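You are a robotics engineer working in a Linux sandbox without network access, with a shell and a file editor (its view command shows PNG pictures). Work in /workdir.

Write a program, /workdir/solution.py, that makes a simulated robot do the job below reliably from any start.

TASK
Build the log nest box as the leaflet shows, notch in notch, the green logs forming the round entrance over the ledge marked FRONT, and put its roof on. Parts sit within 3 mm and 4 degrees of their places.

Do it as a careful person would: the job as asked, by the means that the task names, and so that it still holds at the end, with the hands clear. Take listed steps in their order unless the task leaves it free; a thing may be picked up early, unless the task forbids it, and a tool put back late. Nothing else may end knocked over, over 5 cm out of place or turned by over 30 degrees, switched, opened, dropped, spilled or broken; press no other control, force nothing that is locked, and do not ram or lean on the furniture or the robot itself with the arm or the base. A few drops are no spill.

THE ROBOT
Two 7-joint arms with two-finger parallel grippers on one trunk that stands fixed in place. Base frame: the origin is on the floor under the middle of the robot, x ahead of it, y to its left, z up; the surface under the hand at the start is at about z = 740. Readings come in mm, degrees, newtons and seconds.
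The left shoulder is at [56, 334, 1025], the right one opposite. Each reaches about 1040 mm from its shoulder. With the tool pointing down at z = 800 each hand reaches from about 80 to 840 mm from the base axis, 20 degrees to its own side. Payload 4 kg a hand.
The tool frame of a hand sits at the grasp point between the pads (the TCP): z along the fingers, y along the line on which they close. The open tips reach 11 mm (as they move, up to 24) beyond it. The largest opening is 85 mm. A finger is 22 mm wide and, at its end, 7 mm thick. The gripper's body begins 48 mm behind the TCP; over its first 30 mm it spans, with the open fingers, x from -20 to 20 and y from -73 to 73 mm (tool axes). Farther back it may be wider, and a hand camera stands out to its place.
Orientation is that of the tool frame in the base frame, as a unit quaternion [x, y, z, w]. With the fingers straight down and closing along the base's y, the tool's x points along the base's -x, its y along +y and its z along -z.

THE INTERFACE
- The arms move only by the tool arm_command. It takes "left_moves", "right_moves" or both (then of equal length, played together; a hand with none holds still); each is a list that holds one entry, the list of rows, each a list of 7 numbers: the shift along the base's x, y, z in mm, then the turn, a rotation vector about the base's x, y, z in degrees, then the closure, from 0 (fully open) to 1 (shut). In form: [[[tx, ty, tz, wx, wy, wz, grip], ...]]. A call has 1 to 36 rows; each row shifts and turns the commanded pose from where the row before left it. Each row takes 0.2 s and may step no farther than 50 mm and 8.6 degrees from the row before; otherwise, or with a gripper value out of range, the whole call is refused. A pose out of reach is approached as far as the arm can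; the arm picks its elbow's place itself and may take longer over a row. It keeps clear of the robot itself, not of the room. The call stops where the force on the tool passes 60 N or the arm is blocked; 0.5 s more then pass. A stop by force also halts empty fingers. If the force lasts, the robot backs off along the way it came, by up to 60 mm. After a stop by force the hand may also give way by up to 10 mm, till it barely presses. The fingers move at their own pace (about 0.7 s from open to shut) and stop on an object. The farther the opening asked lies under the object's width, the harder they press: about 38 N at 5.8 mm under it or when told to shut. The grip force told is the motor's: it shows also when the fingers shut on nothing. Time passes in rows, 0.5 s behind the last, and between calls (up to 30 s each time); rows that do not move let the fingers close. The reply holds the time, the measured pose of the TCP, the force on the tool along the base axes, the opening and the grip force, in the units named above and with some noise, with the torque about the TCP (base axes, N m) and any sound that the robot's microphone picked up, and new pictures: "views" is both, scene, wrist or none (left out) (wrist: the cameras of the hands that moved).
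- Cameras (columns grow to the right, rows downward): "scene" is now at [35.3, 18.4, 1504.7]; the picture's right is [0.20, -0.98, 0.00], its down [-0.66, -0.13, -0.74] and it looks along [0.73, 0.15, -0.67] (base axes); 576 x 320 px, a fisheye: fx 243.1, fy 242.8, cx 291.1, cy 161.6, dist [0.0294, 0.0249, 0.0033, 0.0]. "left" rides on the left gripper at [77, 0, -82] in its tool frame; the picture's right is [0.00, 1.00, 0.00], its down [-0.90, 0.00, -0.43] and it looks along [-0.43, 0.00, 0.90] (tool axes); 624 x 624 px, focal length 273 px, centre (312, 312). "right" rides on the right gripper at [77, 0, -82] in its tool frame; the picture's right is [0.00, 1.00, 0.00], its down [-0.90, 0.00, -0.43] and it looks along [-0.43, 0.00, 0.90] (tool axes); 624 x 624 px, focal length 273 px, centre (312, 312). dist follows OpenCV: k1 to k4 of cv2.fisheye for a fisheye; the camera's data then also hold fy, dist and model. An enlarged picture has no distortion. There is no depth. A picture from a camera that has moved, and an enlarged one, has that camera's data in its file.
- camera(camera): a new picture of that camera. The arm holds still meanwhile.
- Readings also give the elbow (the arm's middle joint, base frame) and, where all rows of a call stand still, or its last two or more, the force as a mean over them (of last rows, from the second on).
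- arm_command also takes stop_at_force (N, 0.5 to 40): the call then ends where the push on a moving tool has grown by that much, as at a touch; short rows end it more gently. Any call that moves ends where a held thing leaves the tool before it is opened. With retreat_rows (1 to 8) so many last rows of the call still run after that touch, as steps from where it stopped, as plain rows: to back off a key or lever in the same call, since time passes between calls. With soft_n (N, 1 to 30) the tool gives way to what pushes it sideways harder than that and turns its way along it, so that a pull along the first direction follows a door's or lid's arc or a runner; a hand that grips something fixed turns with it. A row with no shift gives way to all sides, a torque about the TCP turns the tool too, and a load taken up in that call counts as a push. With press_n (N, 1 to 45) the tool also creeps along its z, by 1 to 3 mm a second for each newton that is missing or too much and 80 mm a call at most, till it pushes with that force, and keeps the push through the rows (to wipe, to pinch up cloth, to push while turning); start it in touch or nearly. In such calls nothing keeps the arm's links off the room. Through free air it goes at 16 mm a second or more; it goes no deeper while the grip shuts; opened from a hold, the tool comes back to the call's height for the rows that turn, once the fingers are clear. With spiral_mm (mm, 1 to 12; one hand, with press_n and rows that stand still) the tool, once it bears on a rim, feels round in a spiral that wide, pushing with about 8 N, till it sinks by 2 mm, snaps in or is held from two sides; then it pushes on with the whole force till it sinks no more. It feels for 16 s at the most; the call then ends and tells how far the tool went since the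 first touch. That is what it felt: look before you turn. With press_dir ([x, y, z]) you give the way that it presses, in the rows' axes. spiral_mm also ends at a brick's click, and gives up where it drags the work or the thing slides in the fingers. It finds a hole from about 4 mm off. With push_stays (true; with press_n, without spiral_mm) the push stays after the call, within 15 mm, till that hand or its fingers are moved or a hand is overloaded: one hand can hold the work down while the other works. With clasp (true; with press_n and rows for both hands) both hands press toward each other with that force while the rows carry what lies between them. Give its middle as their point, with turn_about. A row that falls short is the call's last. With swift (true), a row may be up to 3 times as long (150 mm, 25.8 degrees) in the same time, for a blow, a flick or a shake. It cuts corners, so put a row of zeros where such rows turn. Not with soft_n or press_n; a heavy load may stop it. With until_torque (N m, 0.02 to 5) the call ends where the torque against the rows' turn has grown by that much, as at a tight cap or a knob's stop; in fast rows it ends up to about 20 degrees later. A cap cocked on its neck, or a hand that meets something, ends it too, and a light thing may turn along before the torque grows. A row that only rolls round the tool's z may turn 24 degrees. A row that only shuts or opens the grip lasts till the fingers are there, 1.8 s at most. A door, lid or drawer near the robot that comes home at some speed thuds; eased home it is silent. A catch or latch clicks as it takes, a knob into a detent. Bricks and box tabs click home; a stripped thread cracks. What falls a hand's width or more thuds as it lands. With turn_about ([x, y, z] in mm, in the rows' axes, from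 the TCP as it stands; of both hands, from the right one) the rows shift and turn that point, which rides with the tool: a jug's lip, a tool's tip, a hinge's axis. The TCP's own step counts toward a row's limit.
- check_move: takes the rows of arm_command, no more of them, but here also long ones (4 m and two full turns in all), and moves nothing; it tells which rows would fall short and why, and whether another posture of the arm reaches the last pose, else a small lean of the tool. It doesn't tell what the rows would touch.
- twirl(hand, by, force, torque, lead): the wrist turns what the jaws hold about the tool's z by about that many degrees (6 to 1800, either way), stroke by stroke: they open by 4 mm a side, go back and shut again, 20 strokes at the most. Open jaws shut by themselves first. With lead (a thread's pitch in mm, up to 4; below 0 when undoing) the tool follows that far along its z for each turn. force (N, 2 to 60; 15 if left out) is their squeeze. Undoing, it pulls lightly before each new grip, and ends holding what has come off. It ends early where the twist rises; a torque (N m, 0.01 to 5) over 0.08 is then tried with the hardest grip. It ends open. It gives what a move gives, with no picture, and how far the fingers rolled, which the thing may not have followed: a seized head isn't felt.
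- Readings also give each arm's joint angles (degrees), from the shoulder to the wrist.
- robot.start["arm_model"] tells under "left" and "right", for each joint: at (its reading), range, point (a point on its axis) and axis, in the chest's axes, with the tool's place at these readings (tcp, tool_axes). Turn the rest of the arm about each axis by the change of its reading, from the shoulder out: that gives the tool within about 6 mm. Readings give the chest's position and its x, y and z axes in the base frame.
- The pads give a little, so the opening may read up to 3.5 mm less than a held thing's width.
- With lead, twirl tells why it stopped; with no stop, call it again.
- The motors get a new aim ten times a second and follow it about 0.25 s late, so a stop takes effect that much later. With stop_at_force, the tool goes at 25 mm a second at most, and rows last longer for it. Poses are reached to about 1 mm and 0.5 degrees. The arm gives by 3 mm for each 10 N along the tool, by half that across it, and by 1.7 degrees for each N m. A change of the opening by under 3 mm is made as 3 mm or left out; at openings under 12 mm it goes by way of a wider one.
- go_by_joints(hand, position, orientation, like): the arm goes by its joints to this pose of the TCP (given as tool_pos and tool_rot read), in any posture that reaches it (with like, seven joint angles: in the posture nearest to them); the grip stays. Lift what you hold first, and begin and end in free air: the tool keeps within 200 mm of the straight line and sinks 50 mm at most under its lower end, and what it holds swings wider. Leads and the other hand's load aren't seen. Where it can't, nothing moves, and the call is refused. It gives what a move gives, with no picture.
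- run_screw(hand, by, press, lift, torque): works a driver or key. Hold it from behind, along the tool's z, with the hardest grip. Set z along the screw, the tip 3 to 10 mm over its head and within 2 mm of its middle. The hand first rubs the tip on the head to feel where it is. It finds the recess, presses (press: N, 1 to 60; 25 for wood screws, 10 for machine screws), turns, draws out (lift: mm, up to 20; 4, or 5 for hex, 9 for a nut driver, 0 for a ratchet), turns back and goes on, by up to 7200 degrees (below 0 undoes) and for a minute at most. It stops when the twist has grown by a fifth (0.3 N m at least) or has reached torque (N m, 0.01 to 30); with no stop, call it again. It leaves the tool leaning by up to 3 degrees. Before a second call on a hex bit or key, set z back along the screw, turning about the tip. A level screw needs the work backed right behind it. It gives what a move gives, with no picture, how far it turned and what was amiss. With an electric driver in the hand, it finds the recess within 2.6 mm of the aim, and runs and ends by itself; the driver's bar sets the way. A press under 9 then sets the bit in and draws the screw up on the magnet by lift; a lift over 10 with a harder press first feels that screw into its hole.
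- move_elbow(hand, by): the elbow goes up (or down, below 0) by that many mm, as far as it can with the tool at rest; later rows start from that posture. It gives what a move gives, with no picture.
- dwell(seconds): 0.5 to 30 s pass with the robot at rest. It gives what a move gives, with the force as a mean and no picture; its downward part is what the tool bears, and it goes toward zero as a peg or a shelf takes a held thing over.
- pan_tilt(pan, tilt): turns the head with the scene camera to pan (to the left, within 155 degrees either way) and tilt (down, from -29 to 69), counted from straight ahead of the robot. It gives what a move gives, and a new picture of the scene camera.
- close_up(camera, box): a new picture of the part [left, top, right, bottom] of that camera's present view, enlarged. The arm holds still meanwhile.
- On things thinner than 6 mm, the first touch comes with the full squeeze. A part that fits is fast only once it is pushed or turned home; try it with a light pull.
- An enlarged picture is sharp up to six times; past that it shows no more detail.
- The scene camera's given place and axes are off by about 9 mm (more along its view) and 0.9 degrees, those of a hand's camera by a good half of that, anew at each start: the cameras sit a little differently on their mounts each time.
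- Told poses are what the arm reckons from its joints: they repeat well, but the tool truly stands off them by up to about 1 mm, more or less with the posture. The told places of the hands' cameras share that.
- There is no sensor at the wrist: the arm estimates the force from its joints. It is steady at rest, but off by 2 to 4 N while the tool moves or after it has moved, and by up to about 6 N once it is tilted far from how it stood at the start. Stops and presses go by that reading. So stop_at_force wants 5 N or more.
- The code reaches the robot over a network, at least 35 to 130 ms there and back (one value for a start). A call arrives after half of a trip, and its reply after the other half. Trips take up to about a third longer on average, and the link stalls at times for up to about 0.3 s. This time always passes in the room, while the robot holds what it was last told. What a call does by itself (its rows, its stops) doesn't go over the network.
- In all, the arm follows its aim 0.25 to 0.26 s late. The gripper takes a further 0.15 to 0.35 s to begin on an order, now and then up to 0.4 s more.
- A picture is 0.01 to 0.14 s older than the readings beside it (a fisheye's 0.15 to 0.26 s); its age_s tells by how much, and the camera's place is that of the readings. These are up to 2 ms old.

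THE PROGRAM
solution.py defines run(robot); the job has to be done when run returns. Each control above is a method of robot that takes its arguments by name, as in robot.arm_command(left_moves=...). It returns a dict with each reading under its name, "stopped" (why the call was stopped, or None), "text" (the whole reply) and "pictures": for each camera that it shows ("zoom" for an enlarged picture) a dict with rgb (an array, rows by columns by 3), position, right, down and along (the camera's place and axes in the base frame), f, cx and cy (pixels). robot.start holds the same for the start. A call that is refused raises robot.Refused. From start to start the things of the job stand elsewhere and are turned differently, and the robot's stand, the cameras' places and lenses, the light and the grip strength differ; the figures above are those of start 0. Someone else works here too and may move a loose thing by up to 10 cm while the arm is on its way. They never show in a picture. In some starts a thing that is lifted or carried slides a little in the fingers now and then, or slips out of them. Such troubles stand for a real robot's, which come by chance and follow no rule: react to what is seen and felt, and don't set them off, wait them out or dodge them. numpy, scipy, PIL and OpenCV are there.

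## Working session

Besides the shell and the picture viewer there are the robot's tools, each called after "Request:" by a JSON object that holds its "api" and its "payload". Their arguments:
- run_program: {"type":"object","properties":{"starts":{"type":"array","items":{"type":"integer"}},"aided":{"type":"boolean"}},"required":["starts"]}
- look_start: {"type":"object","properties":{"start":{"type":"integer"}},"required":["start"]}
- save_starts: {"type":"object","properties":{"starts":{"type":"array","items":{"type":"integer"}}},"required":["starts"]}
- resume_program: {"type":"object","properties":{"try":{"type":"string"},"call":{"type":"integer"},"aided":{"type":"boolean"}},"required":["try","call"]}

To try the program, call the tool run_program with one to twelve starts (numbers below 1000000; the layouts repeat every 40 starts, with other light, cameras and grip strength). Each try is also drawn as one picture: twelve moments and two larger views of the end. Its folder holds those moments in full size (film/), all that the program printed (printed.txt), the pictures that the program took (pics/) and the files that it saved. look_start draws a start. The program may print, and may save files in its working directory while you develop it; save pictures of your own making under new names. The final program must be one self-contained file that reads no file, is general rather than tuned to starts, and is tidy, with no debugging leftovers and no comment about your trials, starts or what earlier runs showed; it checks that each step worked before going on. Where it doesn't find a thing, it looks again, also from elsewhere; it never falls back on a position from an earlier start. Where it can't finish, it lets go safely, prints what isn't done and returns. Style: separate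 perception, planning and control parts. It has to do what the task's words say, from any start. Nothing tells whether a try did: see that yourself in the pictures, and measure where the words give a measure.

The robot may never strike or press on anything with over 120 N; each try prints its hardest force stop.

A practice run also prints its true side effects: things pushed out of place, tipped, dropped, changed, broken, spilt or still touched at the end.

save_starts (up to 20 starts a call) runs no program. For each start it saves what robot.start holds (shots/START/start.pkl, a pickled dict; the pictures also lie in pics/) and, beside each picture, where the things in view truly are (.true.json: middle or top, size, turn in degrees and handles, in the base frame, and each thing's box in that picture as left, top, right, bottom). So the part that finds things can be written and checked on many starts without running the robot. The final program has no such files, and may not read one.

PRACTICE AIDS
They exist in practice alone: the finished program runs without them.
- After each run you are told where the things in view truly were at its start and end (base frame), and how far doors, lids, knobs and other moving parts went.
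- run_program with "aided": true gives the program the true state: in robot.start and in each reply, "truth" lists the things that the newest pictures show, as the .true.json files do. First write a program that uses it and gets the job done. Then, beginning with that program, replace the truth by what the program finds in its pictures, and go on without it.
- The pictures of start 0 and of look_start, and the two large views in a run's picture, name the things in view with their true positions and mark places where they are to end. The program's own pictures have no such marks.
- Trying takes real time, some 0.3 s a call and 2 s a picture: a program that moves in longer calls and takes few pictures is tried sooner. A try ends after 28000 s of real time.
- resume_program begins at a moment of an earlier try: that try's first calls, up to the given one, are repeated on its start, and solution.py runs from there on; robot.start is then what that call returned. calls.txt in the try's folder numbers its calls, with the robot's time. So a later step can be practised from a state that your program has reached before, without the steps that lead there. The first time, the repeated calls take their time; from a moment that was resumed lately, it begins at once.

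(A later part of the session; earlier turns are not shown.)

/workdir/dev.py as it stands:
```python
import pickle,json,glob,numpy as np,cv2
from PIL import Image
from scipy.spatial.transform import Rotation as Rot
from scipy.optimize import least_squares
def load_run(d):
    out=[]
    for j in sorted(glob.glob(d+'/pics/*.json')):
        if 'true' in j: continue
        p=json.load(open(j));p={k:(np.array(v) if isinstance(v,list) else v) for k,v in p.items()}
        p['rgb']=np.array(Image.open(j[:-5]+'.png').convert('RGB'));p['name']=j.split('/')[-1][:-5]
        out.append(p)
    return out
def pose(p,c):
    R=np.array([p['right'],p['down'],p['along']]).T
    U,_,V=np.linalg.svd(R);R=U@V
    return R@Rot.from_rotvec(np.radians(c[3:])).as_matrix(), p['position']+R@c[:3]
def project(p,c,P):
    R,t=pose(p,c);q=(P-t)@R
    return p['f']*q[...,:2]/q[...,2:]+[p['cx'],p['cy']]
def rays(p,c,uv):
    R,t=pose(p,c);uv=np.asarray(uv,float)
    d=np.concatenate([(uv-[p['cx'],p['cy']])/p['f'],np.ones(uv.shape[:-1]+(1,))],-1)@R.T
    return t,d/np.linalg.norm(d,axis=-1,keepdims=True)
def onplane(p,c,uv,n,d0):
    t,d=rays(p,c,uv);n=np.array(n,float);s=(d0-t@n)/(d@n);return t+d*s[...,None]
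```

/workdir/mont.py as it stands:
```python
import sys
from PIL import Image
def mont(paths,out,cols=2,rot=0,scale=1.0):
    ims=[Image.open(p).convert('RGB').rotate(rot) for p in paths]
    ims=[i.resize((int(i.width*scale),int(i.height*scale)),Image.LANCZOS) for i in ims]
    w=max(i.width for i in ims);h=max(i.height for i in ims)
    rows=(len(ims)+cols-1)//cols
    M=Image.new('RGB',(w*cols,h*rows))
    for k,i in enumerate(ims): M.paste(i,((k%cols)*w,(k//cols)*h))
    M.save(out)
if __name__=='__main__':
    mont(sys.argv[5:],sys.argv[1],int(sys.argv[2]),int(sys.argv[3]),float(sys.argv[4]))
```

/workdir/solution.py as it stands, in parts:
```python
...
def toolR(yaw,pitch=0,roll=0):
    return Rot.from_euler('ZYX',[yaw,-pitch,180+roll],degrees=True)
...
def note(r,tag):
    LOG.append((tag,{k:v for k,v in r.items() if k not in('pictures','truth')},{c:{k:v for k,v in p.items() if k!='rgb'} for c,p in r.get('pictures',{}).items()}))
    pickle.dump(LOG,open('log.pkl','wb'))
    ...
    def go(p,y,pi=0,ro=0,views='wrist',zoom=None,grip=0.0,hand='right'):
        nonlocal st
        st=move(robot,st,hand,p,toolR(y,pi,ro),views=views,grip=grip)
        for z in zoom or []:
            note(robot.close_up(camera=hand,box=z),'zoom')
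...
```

```bash
cd /workdir; cat > tri.py <<'E'
from dev import *
P={p['name'][:3]:p for p in load_run('runs/004_start0') if 'zoom' in p['name']}
c=np.array([3.1,-1.8,-5,-0.19,0.17,-0.17])
names=sorted(P)
def m2(x,y):
    k=int(y//436)*4+int(x//436);return names[k],((x%436)/0.7,(y%436)/0.7)
def tri(*pts):
    A=np.zeros((3,3));b=np.zeros(3)
    for x,y in pts:
        n,uv=m2(x,y);t,d=rays(P[n],c,uv);M=np.eye(3)-np.outer(d,d);A+=M;b+=M@t
    return np.linalg.solve(A,b).round(1)
def onz(x,y,z):
    n,uv=m2(x,y);return onplane(P[n],c,uv,[0,0,1],z).round(1)
print('ridge near',tri((706,800),(1152,656),(637,1074)),'far',tri((691,459),(1128,479)))
print('eaves',tri((563,784),(1013,722)),tri((823,770),(1266,716),(1558,570)),tri((551,535),(1022,563)),tri((814,522),(1217,557)))
print('gable apex',tri((1443,834),(178,1072),(773,300)),'end',tri((1457,683),(305,1125),(612,302)))
print('base corners',tri((924,101),(374,593)),tri((1183,102),(407,793)),tri((1183,402),(113,793)),tri((924,402),(131,593)))
print('sill',tri((961,92),(385,609)),tri((1144,92),(410,761)),tri((1144,362),(155,761)),tri((961,362),(163,609)))
E
python3 tri.py
```

```text
ridge near [ 694.4 -219.6  830.8] far [ 885.8 -213.2  826.7]
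eaves [ 692.7 -123.4  750.7] [ 702.8 -323.7  742.9] [ 881.3 -113.6  746.9] [ 890.6 -312.1  748.2]
gable apex [ 542.  -262.   817.7] end [ 622.8 -259.8  770. ]
base corners [746.4 181.3 760.3] [740.9  22.1 773.3] [560.9  21.4 773.3] [555.8 183.9 754.8]
sill [742.6 151.8 780.2] [749.9  44.4 766.3] [584.   43.8 765.8] [585.5 152.9 776.8]
```

```bash
cd /workdir; python3 - <<'E'
s=open('solution.py').read()
s=s[:s.index("    Z=[[")]
s+='''
    def joints(hand,p,y,pi,like=None):
        nonlocal st
        kw={'like':like} if like else {}
        st=robot.go_by_joints(hand=hand,position=p,orientation=list(toolR(y,pi).as_quat()),**kw);print(st['text'][:600] if st['stopped'] else '',st[hand+'_joint angles'],st['time_s'])
    def look(box,cam='left'):
        note(robot.close_up(camera=cam,box=box),'zoom')
    def grip(g):
        nonlocal st
        st=robot.arm_command(right_moves=[[[0]*6+[g]]],views='wrist');note(st,'grip');print('grip',g,st['right_gripper_width'],st['right_finger_force'],st['time_s'],st['right_ft_force'])
    joints('left',[550,200,1000],-90,90)
    joints('right',[556,-48,900],-12,0,like=[20,40,0,80,0,60,0])
    for p,y,pi,z,g in (([556,-48],-12,0,772,0.58),([542,-262],0,0,800,0.58),([791,-217],2,15,830,0.5)):
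        go(p+[900],y,pi,grip=g)
        go(p+[z+40],y,pi,grip=g)
        go(p+[z],y,pi,grip=g,views='none')
        grip(1)
        go(p+[950],y,pi,grip=1)
        go([550,-30,1075],0,pi,grip=1,views='none')
        note(robot.camera(camera='left'),'cam')
        look([222,350,402,530])
        go([550,-30,1120],90,pi,grip=1,views='none')
        look([192,320,432,560])
        if pi:
            go([550,-30,1180],90,pi,grip=1,views='none')
            look([172,344,452,624])
        go([550,-30,1075],0,pi,grip=1,views='none')
        go(p+[950],y,pi,grip=1,views='none')
        go(p+[z+1],y,pi,grip=1,views='none')
        grip(g)
        go(p+[900],y,pi,grip=g,views='none')
'''
s=s.replace("look([222,350,402,530])","look([222,100,402,280])").replace("look([192,320,432,560])","look([172,10,452,290])").replace("look([172,344,452,624])","look([172,0,452,280])")
open('solution.py','w').write(s)
E
```

```text
(no output)
```

Request:
{"api": "run_program", "payload": {"starts": [0]}}

```text
start 0: the program ran to its end; ended at 94 s after 49 calls; force stops 1, the hardest at 71 N; side effects: none; picture: runs/005_start0/film.png
truly, at the start (base frame, mm): wall log middle [528.0, 248.0, 756.0], turned 4.0 degrees; wall log middle [531.0, 306.0, 756.0], turned -1.0 degrees; wall log middle [518.0, 360.0, 756.0], turned -10.0 degrees; wall log middle [516.0, 424.0, 756.0], turned 0.0 degrees; wall log middle [541.0, 468.0, 756.0], turned -3.0 degrees; wall log middle [515.0, 550.0, 756.0], turned 1.0 degrees; wall log middle [719.0, 229.0, 756.0], turned 11.0 degrees; wall log middle [716.0, 310.0, 756.0], turned 3.0 degrees; entrance log middle [556.0, -48.0, 756.0], turned -12.0 degrees; wall log middle [747.0, 368.0, 756.0], turned -2.0 degrees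; wall log middle [711.0, 414.0, 756.0], turned 3.0 degrees; wall log middle [729.0, 465.0, 756.0], turned -2.0 degrees; entrance log middle [544.0, -110.0, 756.0], turned 0.0 degrees; wall log middle [777.0, 514.0, 756.0], turned 7.0 degrees; wall log middle [570.0, -156.0, 756.0], turned -7.0 degrees; wall log middle [573.0, -206.0, 756.0], turned -2.0 degrees
truly, at the end (base frame, mm): wall log middle [528.0, 248.0, 756.0], turned 4.0 degrees; wall log middle [531.0, 306.0, 756.0], turned -1.0 degrees; wall log middle [518.0, 360.0, 756.0], turned -10.0 degrees; wall log middle [516.0, 424.0, 756.0], turned 0.0 degrees; wall log middle [541.0, 468.0, 756.0], turned -3.0 degrees; wall log middle [515.0, 550.0, 756.0], turned 1.0 degrees; wall log middle [719.0, 229.0, 756.0], turned 11.0 degrees; wall log middle [716.0, 310.0, 756.0], turned 3.0 degrees; entrance log middle [555.0, -48.0, 756.0], turned -12.0 degrees; wall log middle [711.0, 414.0, 756.0], turned 3.0 degrees; wall log middle [729.0, 465.0, 756.0], turned -2.0 degrees; entrance log middle [544.0, -110.0, 756.0], turned 0.0 degrees; wall log middle [570.0, -156.0, 756.0], turned -7.0 degrees; wall log middle [573.0, -206.0, 756.0], turned -2.0 degrees; gable middle [665.0, -421.0, 776.0], turned 131.0 degrees; gable middle [541.0, -259.0, 776.0], turned 1.0 degrees
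]
None [-1.5 -0.3 -0.7] [ 0.2 -0.2  0.3] [42.4, 38.8, 27.7, 47.8, -17.2, 96.2, -21.9]
None [ 0.4 -0.1 -0.1] [ 0.   0.3 -0.2] [43.5, 41.4, 28.4, 67.1, -19.0, 76.0, -28.7]
None [0.  0.1 0.1] [ 0.1 -0.1 -0.2] [42.7, 53.2, 24.7, 79.3, -24.9, 52.8, -23.9]
grip 0.58 36.0 0.1 41.0 [1.0, 0.0, 0.8]
None [-0.1 -0.7  0.2] [-0.4 -0.1 -0. ] [44.2, 44.0, 28.6, 72.2, -20.6, 68.9, -27.2]
None [-0.3  0.2 -0.2] [0.3 0.  0.3] [24.5, 33.4, 26.3, 91.9, -17.0, 58.7, 7.3]
None [0.1 0.1 0. ] [-0.3  0.3 -0.1] [23.4, 38.6, 24.3, 95.4, -19.1, 50.5, 8.4]
None [-0.5  0.2  0.2] [ 0.3 -0.2 -0.1] [21.7, 41.9, 21.9, 97.9, -21.4, 44.1, 10.4]
grip 1 20.0 37.8 48.7 [0.9, 0.6, 0.7]
stopped in row 4 (right hand): the held thing left the tool; the commanded pose is now the measured one [  0.1   0.1 -26.5] [-0.2 -0.3 -0.1] [25.5, 31.7, 27.5, 90.1, -15.7, 61.9, 5.7]
None [-0.5 -0.8 -0.3] [-0.2 -0.1 -0.1] [41.2, 38.8, 24.7, 47.2, -15.1, 96.4, -23.3]
None [-0.4  0.9  0.2] [-0.2  0.1  0.1] [33.9, 40.4, 8.0, 34.0, -5.3, 106.0, 60.9]
None [-0.4 -0.6 -0.1] [ 0.2 -0.1  0.2] [41.3, 38.8, 25.4, 47.3, -15.9, 96.3, -22.7]
None [-0.4 -0.3  0.3] [-0.1 -0.1 -0.2] [25.3, 29.9, 27.2, 87.4, -14.3, 66.0, 4.5]
stopped in row 6 (right hand): the force on the tool passed its limit at 71 N (the readings are from after the stop); the commanded pose is now the measured one [ 0.8 -0.6 33.8] [ 0.3 -0.7 -0.2] [22.8, 38.5, 23.6, 96.7, -19.9, 48.2, 9.2]
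grip 0.58 36.0 0.1 65.8 [0.9, 0.9, 1.0]
None [0.2 0.2 0.7] [ 0.2 -0.1 -0.2] [24.0, 33.2, 25.4, 91.8, -16.2, 58.6, 6.1]
None [ 0.1  0.5 -0.7] [-0.4  0.   0. ] [17.7, 57.5, 24.4, 44.3, -20.6, 66.4, 1.3]
None [-0.3  0.2  0.4] [ 0.1  0.1 -0. ] [17.6, 58.5, 23.5, 47.6, -21.2, 62.1, 2.2]
None [0.2 0.2 0.5] [ 0.1 -0.1 -0. ] [17.6, 60.7, 22.6, 50.3, -21.6, 57.1, 2.8]
grip 1 22.1 38.1 73.3 [1.1, 0.0, 0.4]
None [ 0.2  0.1 -0.1] [ 0.1 -0.1 -0. ] [16.2, 55.8, 23.3, 38.0, -19.2, 73.5, -0.1]
None [-0.5  0.1 -0.5] [0.  0.3 0. ] [52.7, 28.9, 29.9, 67.5, -7.5, 73.8, -26.3]
None [-1.   0.   0.3] [ 0.2 -0.1  0.3] [26.5, 32.0, 5.5, 51.2, -16.9, 91.0, 67.1]
None [-0.2  0.1 -0.4] [ 0.  -0.1 -0.2] [25.8, 34.9, 5.1, 34.8, -17.4, 103.9, 63.0]
None [ 0.8 -0.2  0.7] [0.2 0.1 0.1] [51.9, 28.6, 28.6, 67.5, -6.8, 73.5, -26.6]
None [-0.3 -0.5 -0.3] [-0.2  0.  -0.2] [16.2, 55.8, 23.1, 38.0, -18.7, 73.6, -0.4]
None [-0.8  1.1 -0.2] [-0.2  0.2 -0.2] [17.8, 60.8, 22.5, 50.1, -21.0, 57.5, 2.2]
grip 0.5 42.4 0.0 92.0 [-0.8, 0.1, 0.6]
None [ 0.7 -0.2  0. ] [0.2 0.1 0.2] [16.8, 57.3, 22.6, 44.3, -19.7, 66.1, 1.4]
```

```bash
cd /workdir; ls runs/005_start0/pics | grep png | tr '\n' ' '; head -12 runs/005_start0/printed.txt | cut -c1-200; P=runs/005_start0/pics; python3 mont.py pics/a.png 3 0 0.9 $(ls $P/*zoom.png | sed -n '1p;2p;5p;6p;7p') $(ls $P/*right.png | sed -n '5p')
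```

```text
000_left.png 000_right.png 000_scene.png 005_right.png 006_right.png 008_right.png 010_right.png 012_left.png 013_zoom.png 016_zoom.png 021_right.png 023_right.png 025_right.png 027_right.png 028_right.png 031_left.png 032_zoom.png 035_zoom.png 040_right.png 043_right.png 044_right.png 046_right.png 048_right.png 050_left.png 051_zoom.png 054_zoom.png 056_zoom.png 061_right.png  [-45.9, 67.0, -46.9, 89.6, 134.2, -71.6, -48.5] 10.6
 [44.0, 44.0, 28.1, 72.0, -20.3, 69.0, -27.4] 19.8
None [ 0.  -0.1  0.1] [0.4 0.2 0.1] [43.6, 43.8, 27.8, 72.3, -20.7, 68.8, -26.9]
None [-0.1 -0.1 -1.1] [-0.1 -0.2  0.1] [43.8, 50.2, 26.8, 78.1, -24.2, 57.3, -24.3]
None [0.4 0.  0.6] [-0.  -0.2  0.1] [43.0, 53.4, 25.3, 79.2, -25.4, 52.9, -23.4]
grip 1 17.9 38.2 25.6 [0.2, -1.2, 1.3]
None [-0.3  0.   0.4] [-0.1  0.1 -0. ] [43.5, 41.3, 28.2, 67.2, -18.8, 75.9, -28.9]
None [ 0.1 -0.3  0. ] [ 0.  -0.  -0.3] [41.9, 39.2, 26.9, 46.9, -16.8, 96.8, -22.7]
None [0.6 0.3 0. ] [-0.2  0.   0. ] [34.8, 40.3, 10.9, 34.4, -7.2, 105.8, 61.6]
None [-1.5 -0.3 -0.7] [ 0.2 -0.2  0.3] [42.4, 38.8, 27.7, 47.8, -17.2, 96.2, -21.9]
None [ 0.4 -0.1 -0.1] [ 0.   0.3 -0.2] [43.5, 41.4, 28.4, 67.1, -19.0, 76.0, -28.7]
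None [0.  0.1 0.1] [ 0.1 -0.1 -0.2] [42.7, 53.2, 24.7, 79.3, -24.9, 52.8, -23.9]
```

View /workdir/pics/a.png

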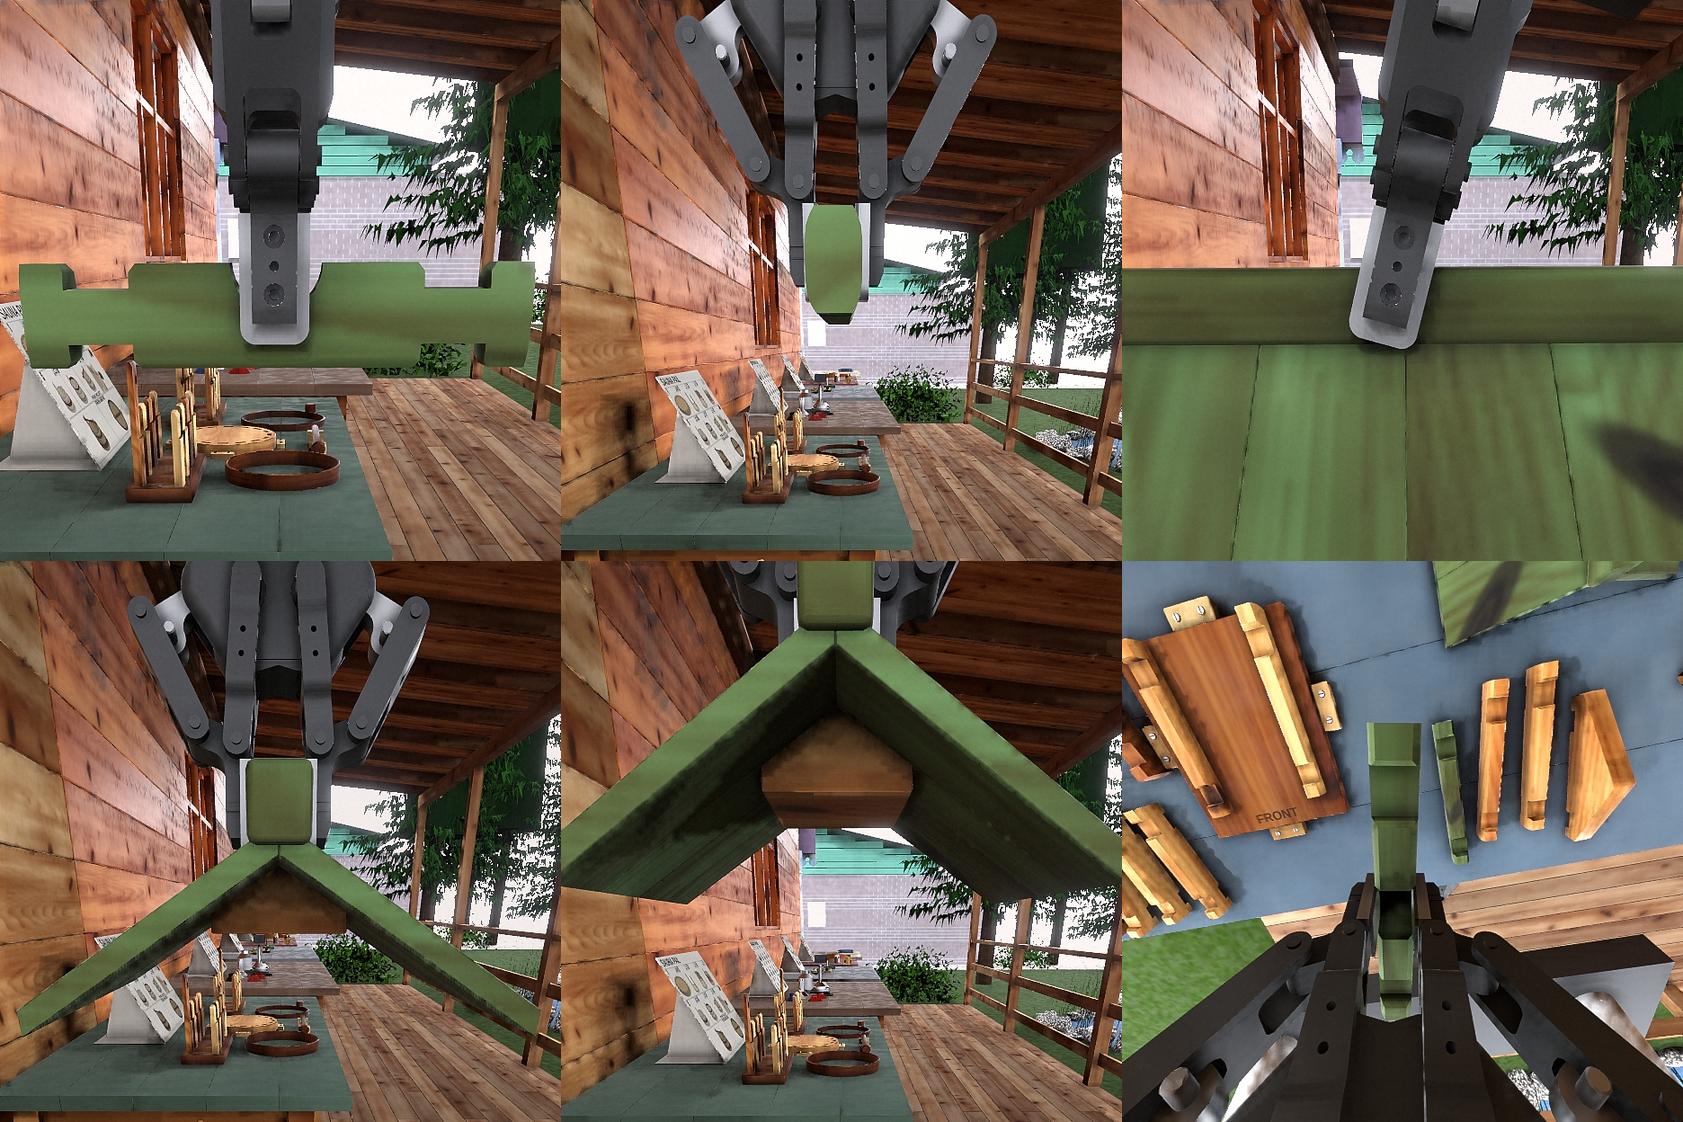

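```bash
cd /workdir
cat > rect.py <<'E'
from dev import *
def rect(p,c,o,u,v,ur,vr,s):
    U,V=np.meshgrid(np.arange(ur[0],ur[1],1/s)+0.5/s,np.arange(vr[1],vr[0],-1/s)-0.5/s)
    X=np.array(o)+U[...,None]*np.array(u)+V[...,None]*np.array(v)
    q=project(p,c,X)-0.5
    im=cv2.remap(p['rgb'],q[...,0].astype('f4'),q[...,1].astype('f4'),cv2.INTER_CUBIC)
    for a in range(int(np.ceil(ur[0]/5))*5,ur[1],5):
        x=int((a-ur[0])*s);cv2.line(im,(x,0),(x,8 if a%10 else 16),(255,0,0))
        if a%10==0: cv2.putText(im,str(a),(x-10,28),0,0.4,(255,0,0))
    for a in range(int(np.ceil(vr[0]/5))*5,vr[1],5):
        y=int((vr[1]-a)*s);cv2.line(im,(0,y),(8 if a%10 else 16,y),(255,0,0))
        if a%10==0: cv2.putText(im,str(a),(18,y+4),0,0.4,(255,0,0))
    return im
if __name__=='__main__':
    P={p['name'][:3]:p for p in load_run('runs/005_start0')}
    c=np.zeros(6)
    a=rect(P['013'],c,[550,-20,1059],[-1,0,0],[0,0,1],(-95,95),(-28,28),8)
    b=rect(P['016'],c,[550,52.5,1104],[-1,0,0],[0,0,1],(-25,25),(-28,28),8)
    d=rect(P['056'],c,[550,66,1180],[-1,0,0],[0,0,1],(-70,70),(-46,10),8)
    Image.fromarray(np.vstack([a,np.hstack([b,d])])).save('pics/a.png')
E
python3 rect.py
```

```text
(no output)
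```

View /workdir/pics/a.png

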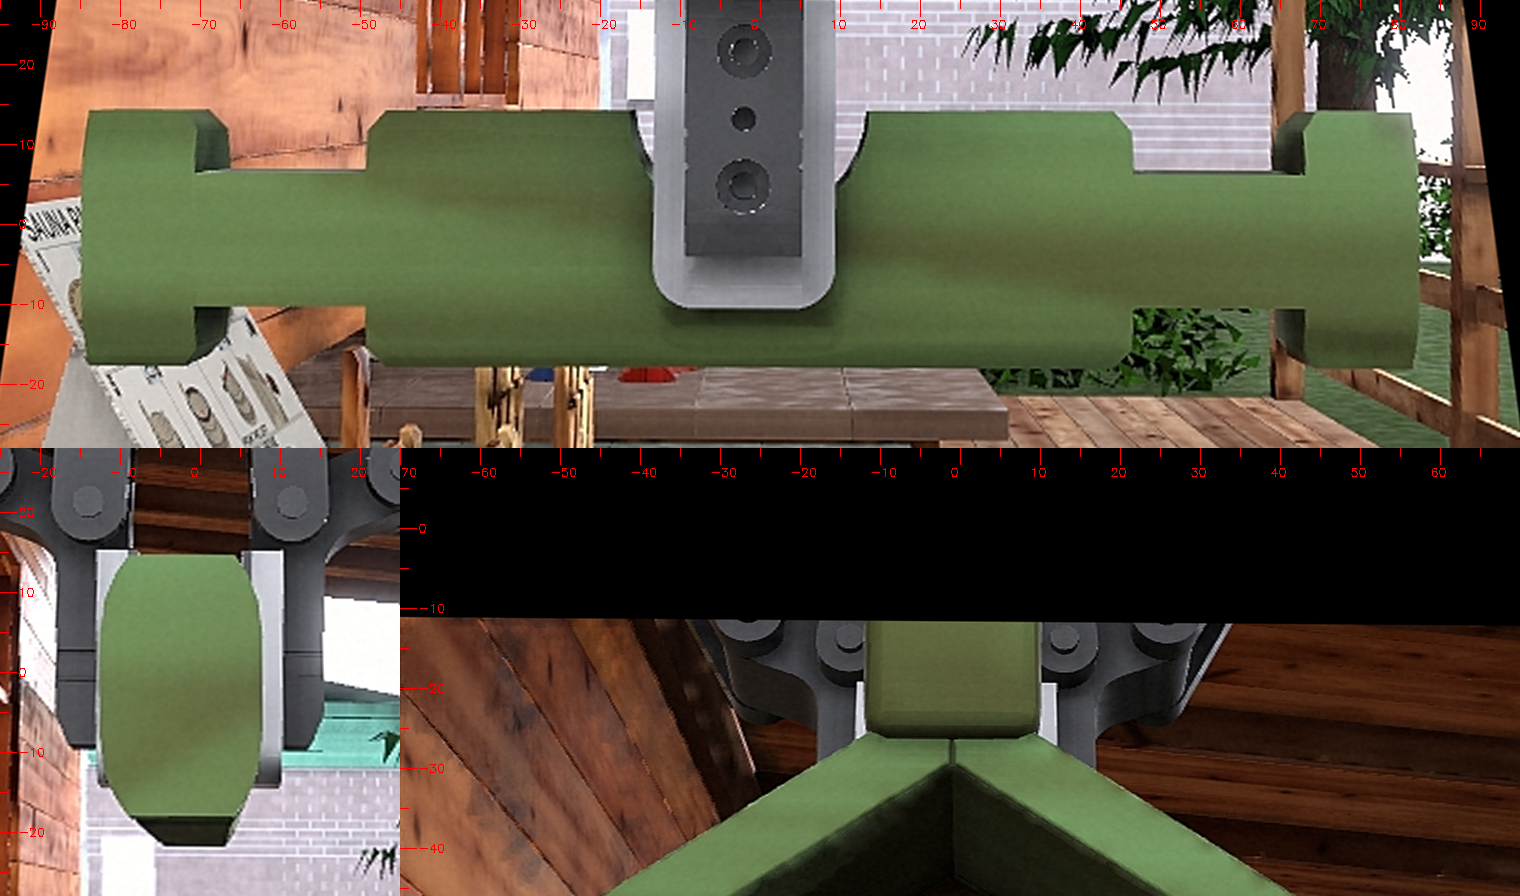

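```bash
cd /workdir; P=runs/005_start0/pics; python3 mont.py pics/a.png 3 0 0.8 $P/025_right.png $P/027_right.png $P/028_right.png; python3 - <<'E'
import pickle,numpy as np
from scipy.spatial.transform import Rotation as Rot
L=pickle.load(open('runs/005_start0/log.pkl','rb'))+pickle.load(open('runs/004_start0/log.pkl','rb'))
o=[];rr=[]
for tag,r,p in L:
    if 'right' in p and 'right_tool_pos' in r:
        R=Rot.from_quat(r['right_tool_rot']);q=p['right']
        o.append(R.inv().apply(q['position']-np.array(r['right_tool_pos'])));rr.append((R.inv()*Rot.from_matrix(np.array([q['right'],q['down'],q['along']]).T)).as_matrix())
    if r.get('stopped'): print(r['text'][:900],{k:v for k,v in r.items() if k not in('text',) and 'left' not in k})
print(np.mean(o,0),np.std(o,0));print(np.mean(rr,0).round(4),np.std(rr,0).round(4))
E
```

```text
time_s: 50.1
left_tool_pos: [550.0, 200.1, 999.9]
left_tool_rot: [0.501, -0.5, 0.502, 0.498]
left_ft_force: [-0.1, -1.2, 0.7]
left_moment: [0.21, -0.15, -0.41]
left_gripper_width: 85.1
left_finger_force: 0.0
left_joint angles: [-45.9, 67.0, -46.8, 89.7, 134.1, -71.6, -48.4]
left_elbow: [323.2, 612.0, 1193.1]
right_tool_pos: [542.1, -261.9, 923.5]
right_tool_rot: [1.0, -0.001, 0.003, 0.002]
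right_ft_force: [0.5, 0.1, 0.4]
right_moment: [0.0, 0.26, -0.01]
right_gripper_width: 0.0
right_finger_force: 30.5
right_joint angles: [25.5, 31.7, 27.5, 90.1, -15.7, 61.9, 5.7]
right_elbow: [263.9, -239.0, 1381.0]
right joints allow a turn about the tool's z of: [220.0, -230.0]
chest position: [-0.0, -0.0, 1024.7]
chest axes: [[1.0, 0.0, 0.0], [0.0, 1.0, 0.0], [0.0, 0.0, 1.0]]
head pan, tilt: [11.4, 41.9]
stopped in row 4 (right hand): the held thing left the tool; the commanded pose is now the measur {'stopped': 'stopped in row 4 (right hand): the held thing left the tool; the commanded pose is now the measured one', 'time_s': 50.1, 'right_tool_pos': [542.1, -261.9, 923.5], 'right_tool_rot': [1.0, -0.001, 0.003, 0.002], 'right_ft_force': [0.5, 0.1, 0.4], 'right_moment': [0.0, 0.26, -0.01], 'right_gripper_width': 0.0, 'right_finger_force': 30.5, 'right_joint angles': [25.5, 31.7, 27.5, 90.1, -15.7, 61.9, 5.7], 'right_elbow': [263.9, -239.0, 1381.0], "right joints allow a turn about the tool's z of": [220.0, -230.0], 'chest position': [-0.0, -0.0, 1024.7], 'chest axes': [[1.0, 0.0, 0.0], [0.0, 1.0, 0.0], [0.0, 0.0, 1.0]], 'head pan, tilt': [11.4, 41.9], 'stopped in row 4 (right hand)': 'the held thing left the tool; the commanded pose is now the measured one'}
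time_s: 63.7
left_tool_pos: [549.8, 200.4, 1000.0]
left_tool_rot: [0.5, -0.5, 0.502, 0.498]
left_ft_force: [-1.1, -1.3, -0.1]
left_mean force: [0.51, -1.91, 0.51]
left_moment: [-0.03, -0.2, -0.11]
left_gripper_width: 85.1
left_finger_force: 0.0
left_joint angles: [-45.9, 67.0, -46.8, 89.7, 134.1, -71.7, -48.3]
left_elbow: [322.8, 612.0, 1194.0]
right_tool_pos: [542.8, -262.6, 834.8]
right_tool_rot: [1.0, -0.002, 0.006, -0.003]
right_ft_force: [-1.8, 0.1, 6.0]
right_mean force: [-19.99, -2.11, 59.88]
right_moment: [-0.29, 0.27, -0.05]
right_gripper_width: 0.0
right_finger_force: 27.8
right_joint angles: [22.8, 38.5, 23.6, 96.7, -19.9, 48.2, 9.2]
right_elbow: [305.9, -232.9, 1352.0]
right joints allow a turn about the tool's z of: [220.0, -230.0]
chest position: [-0.1, -0.0, 1024.7]
chest axes: [[1.0, 0.0, 0.0001], [0.0, 1.0, 0.0], [-0.0001, 0.0, 1.0]]
head pan, tilt: [11.4, 41.9]
stops so {'stopped': 'stopped in row 6 (right hand): the force on the tool passed its limit at 71 N (the readings are from after the stop); the commanded pose is now the measured one', 'time_s': 63.7, 'right_tool_pos': [542.8, -262.6, 834.8], 'right_tool_rot': [1.0, -0.002, 0.006, -0.003], 'right_ft_force': [-1.8, 0.1, 6.0], 'right_mean force': [-19.99, -2.11, 59.88], 'right_moment': [-0.29, 0.27, -0.05], 'right_gripper_width': 0.0, 'right_finger_force': 27.8, 'right_joint angles': [22.8, 38.5, 23.6, 96.7, -19.9, 48.2, 9.2], 'right_elbow': [305.9, -232.9, 1352.0], "right joints allow a turn about the tool's z of": [220.0, -230.0], 'chest position': [-0.1, -0.0, 1024.7], 'chest axes': [[1.0, 0.0, 0.0001], [0.0, 1.0, 0.0], [-0.0001, 0.0, 1.0]], 'head pan, tilt': [11.4, 41.9], 'stops so far': '1, the hardest at 71 N', 'stopped in row 6 (right hand)': 'the force on the tool passed its limit at 71 N (the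 readings are from after the stop); the commanded pose is now the measured one'}
[ 77.23064086  -0.40056102 -81.26678245] [0.3523439  0.45591818 0.26073808]
[[-2.000e-04 -9.031e-01 -4.294e-01]
 [ 1.000e+00  2.000e-04 -8.000e-04]
 [ 8.000e-04 -4.294e-01  9.031e-01]] [[0.0009 0.0004 0.0008]
 [0.     0.0009 0.0011]
 [0.001  0.0008 0.0004]]
```

View /workdir/pics/a.png

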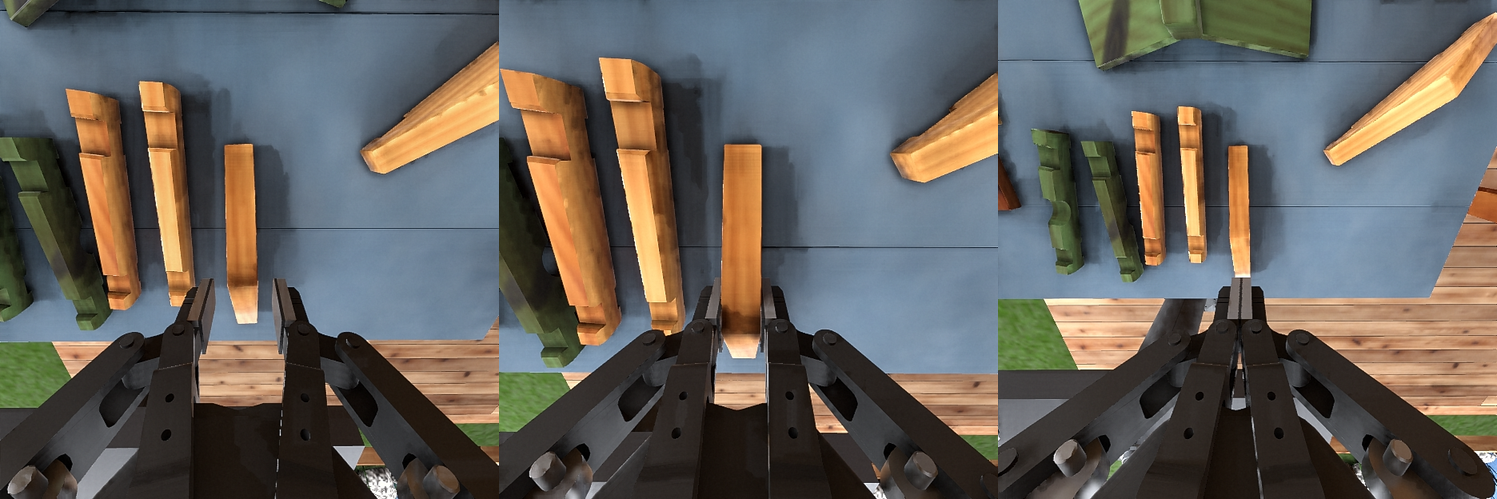

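```bash
cd /workdir
cat > col.py <<'E'
from dev import *
for i in range(20):
    d=pickle.load(open(f'shots/{i}/start.pkl','rb'))
    th=json.load(open(f'shots/{i}/pics/000_scene.true.json'))['things']
    for cam in ('left','right'):
        p=d['pictures'][cam];im=p['rgb'].astype(float)
        def samp(X):
            q=project(p,np.zeros(6),X).astype(int);ok=(q[:,0]>0)&(q[:,0]<624)&(q[:,1]>0)&(q[:,1]<360)
            c=im[q[ok,1],q[ok,0]]+8
            return np.stack([np.log(c[:,0]/c[:,2]),np.log(c[:,1]/c[:,2]),c.mean(1)],1)
        def pts(name):
            return np.concatenate([np.array(t['centre'])+[0,0,10]+np.linspace(-40,40,20)[:,None]*[np.cos(np.radians(t['yaw'])),np.sin(np.radians(t['yaw'])),0] for t in th if t['name']==name])
        X=np.array([[x,y,740] for x in range(450,800,5) for y in range(-500,500,5)]);T=samp(X);T=T[T[:,0]<-0.1]
        f=lambda a:'-' if len(a)<5 else ' '.join('%5.2f/%5.2f/%5.2f'%tuple(np.percentile(a[:,k],[10,50,90])) for k in range(2))+' %3.0f'%np.median(a[:,2])
        if cam=='right' or i<3: print(i,cam[0],'T',f(T),'|W',f(samp(pts('wall log'))),'|G',f(samp(pts('entrance log'))))
E
python3 col.py
```

```text
0 l T -0.33/-0.25/-0.15 -0.17/-0.14/-0.10  68 |W  0.83/ 0.94/ 1.22  0.51/ 0.55/ 0.65 164 |G -
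0 r T -0.34/-0.30/-0.20 -0.16/-0.14/-0.11 122 |W  0.31/ 0.70/ 1.10  0.30/ 0.43/ 0.65 193 |G  0.22/ 0.31/ 0.42  0.26/ 0.41/ 0.49  84
1 l T -0.35/-0.29/-0.19 -0.15/-0.13/-0.09 131 |W  0.22/ 0.57/ 1.31  0.22/ 0.48/ 0.72 218 |G  0.23/ 0.34/ 0.42  0.37/ 0.45/ 0.50 108
1 r T -0.33/-0.29/-0.20 -0.16/-0.14/-0.11 130 |W  0.75/ 0.94/ 1.11  0.52/ 0.57/ 0.64 160 |G  0.24/ 0.30/ 0.42  0.20/ 0.41/ 0.48  90
2 l T -0.31/-0.27/-0.17 -0.15/-0.13/-0.10 118 |W  0.40/ 0.83/ 1.08  0.32/ 0.49/ 0.62 168 |G -0.08/ 0.27/ 0.42  0.07/ 0.36/ 0.44  76
2 r T -0.26/-0.23/-0.16 -0.13/-0.12/-0.09 119 |W  0.45/ 0.89/ 1.13  0.29/ 0.55/ 0.66 176 |G -0.06/ 0.31/ 0.52  0.04/ 0.36/ 0.53  80
3 r T -0.32/-0.28/-0.20 -0.14/-0.12/-0.08 113 |W  0.37/ 0.86/ 1.10  0.34/ 0.53/ 0.67 177 |G  0.21/ 0.32/ 0.44  0.26/ 0.43/ 0.52  81
4 r T -0.37/-0.33/-0.26 -0.17/-0.15/-0.12 106 |W  0.79/ 0.90/ 1.05  0.51/ 0.57/ 0.63 136 |G  0.18/ 0.27/ 0.38  0.22/ 0.41/ 0.47  78
5 r T -0.18/-0.15/-0.12 -0.09/-0.08/-0.06 147 |W  0.17/ 0.60/ 1.09  0.17/ 0.51/ 0.67 217 |G  0.31/ 0.48/ 0.63  0.30/ 0.48/ 0.60  93
6 r T -0.24/-0.21/-0.13 -0.12/-0.11/-0.08 114 |W  0.23/ 0.41/ 1.10  0.16/ 0.29/ 0.62 160 |G  0.31/ 0.40/ 0.51  0.32/ 0.44/ 0.50  80
7 r T -0.25/-0.23/-0.17 -0.13/-0.12/-0.10 117 |W  0.45/ 0.84/ 1.02  0.37/ 0.50/ 0.60 178 |G  0.22/ 0.31/ 0.49  0.14/ 0.34/ 0.45  71
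8 r T -0.29/-0.25/-0.17 -0.14/-0.12/-0.09  97 |W  0.92/ 0.99/ 1.15  0.57/ 0.60/ 0.67 143 |G  0.25/ 0.34/ 0.47  0.26/ 0.44/ 0.50  83
9 r T -0.32/-0.28/-0.21 -0.15/-0.13/-0.11 119 |W  0.66/ 0.81/ 1.00  0.44/ 0.51/ 0.61 176 |G -0.18/ 0.05/ 0.15 -0.03/ 0.12/ 0.20 101
10 r T -0.34/-0.31/-0.21 -0.17/-0.15/-0.11  98 |W  0.83/ 0.89/ 1.13  0.50/ 0.55/ 0.64 120 |G  0.22/ 0.31/ 0.43  0.23/ 0.44/ 0.51  52
11 r T -0.27/-0.23/-0.15 -0.13/-0.12/-0.08 108 |W  0.88/ 1.03/ 1.21  0.56/ 0.62/ 0.72 145 |G  0.28/ 0.36/ 0.51  0.21/ 0.45/ 0.51  84
12 r T -0.21/-0.18/-0.12 -0.09/-0.07/-0.05 115 |W  0.88/ 1.05/ 1.16  0.52/ 0.63/ 0.69 133 |G  0.39/ 0.55/ 0.67  0.39/ 0.54/ 0.64  57
13 r T -0.36/-0.33/-0.24 -0.18/-0.16/-0.14 150 |W  0.58/ 0.79/ 1.04  0.42/ 0.49/ 0.59 179 |G  0.15/ 0.23/ 0.35  0.16/ 0.38/ 0.42 104
14 r T -0.34/-0.30/-0.22 -0.17/-0.15/-0.12  81 |W  0.89/ 1.02/ 1.16  0.54/ 0.59/ 0.65 114 |G  0.20/ 0.29/ 0.44  0.21/ 0.43/ 0.49  55
15 r T -0.24/-0.21/-0.14 -0.11/-0.10/-0.07 111 |W  0.35/ 0.71/ 0.92  0.30/ 0.46/ 0.54 176 |G  0.25/ 0.37/ 0.45  0.25/ 0.43/ 0.46  79
16 r T -0.29/-0.25/-0.17 -0.12/-0.10/-0.07 105 |W  0.92/ 1.01/ 1.18  0.57/ 0.62/ 0.68 122 |G  0.24/ 0.41/ 0.55  0.17/ 0.48/ 0.66  67
17 r T -0.27/-0.23/-0.16 -0.14/-0.12/-0.10 106 |W  0.36/ 0.87/ 1.17  0.31/ 0.50/ 0.64 182 |G  0.31/ 0.37/ 0.50  0.26/ 0.45/ 0.50  78
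18 r T -0.34/-0.29/-0.19 -0.17/-0.15/-0.11 100 |W  0.89/ 0.98/ 1.12  0.54/ 0.58/ 0.65 113 |G  0.22/ 0.30/ 0.43  0.22/ 0.40/ 0.47  77
19 r T -0.19/-0.16/-0.12 -0.09/-0.08/-0.05 109 |W  0.86/ 0.99/ 1.26  0.52/ 0.61/ 0.73 173 |G  0.37/ 0.45/ 0.59  0.36/ 0.50/ 0.56  85
```

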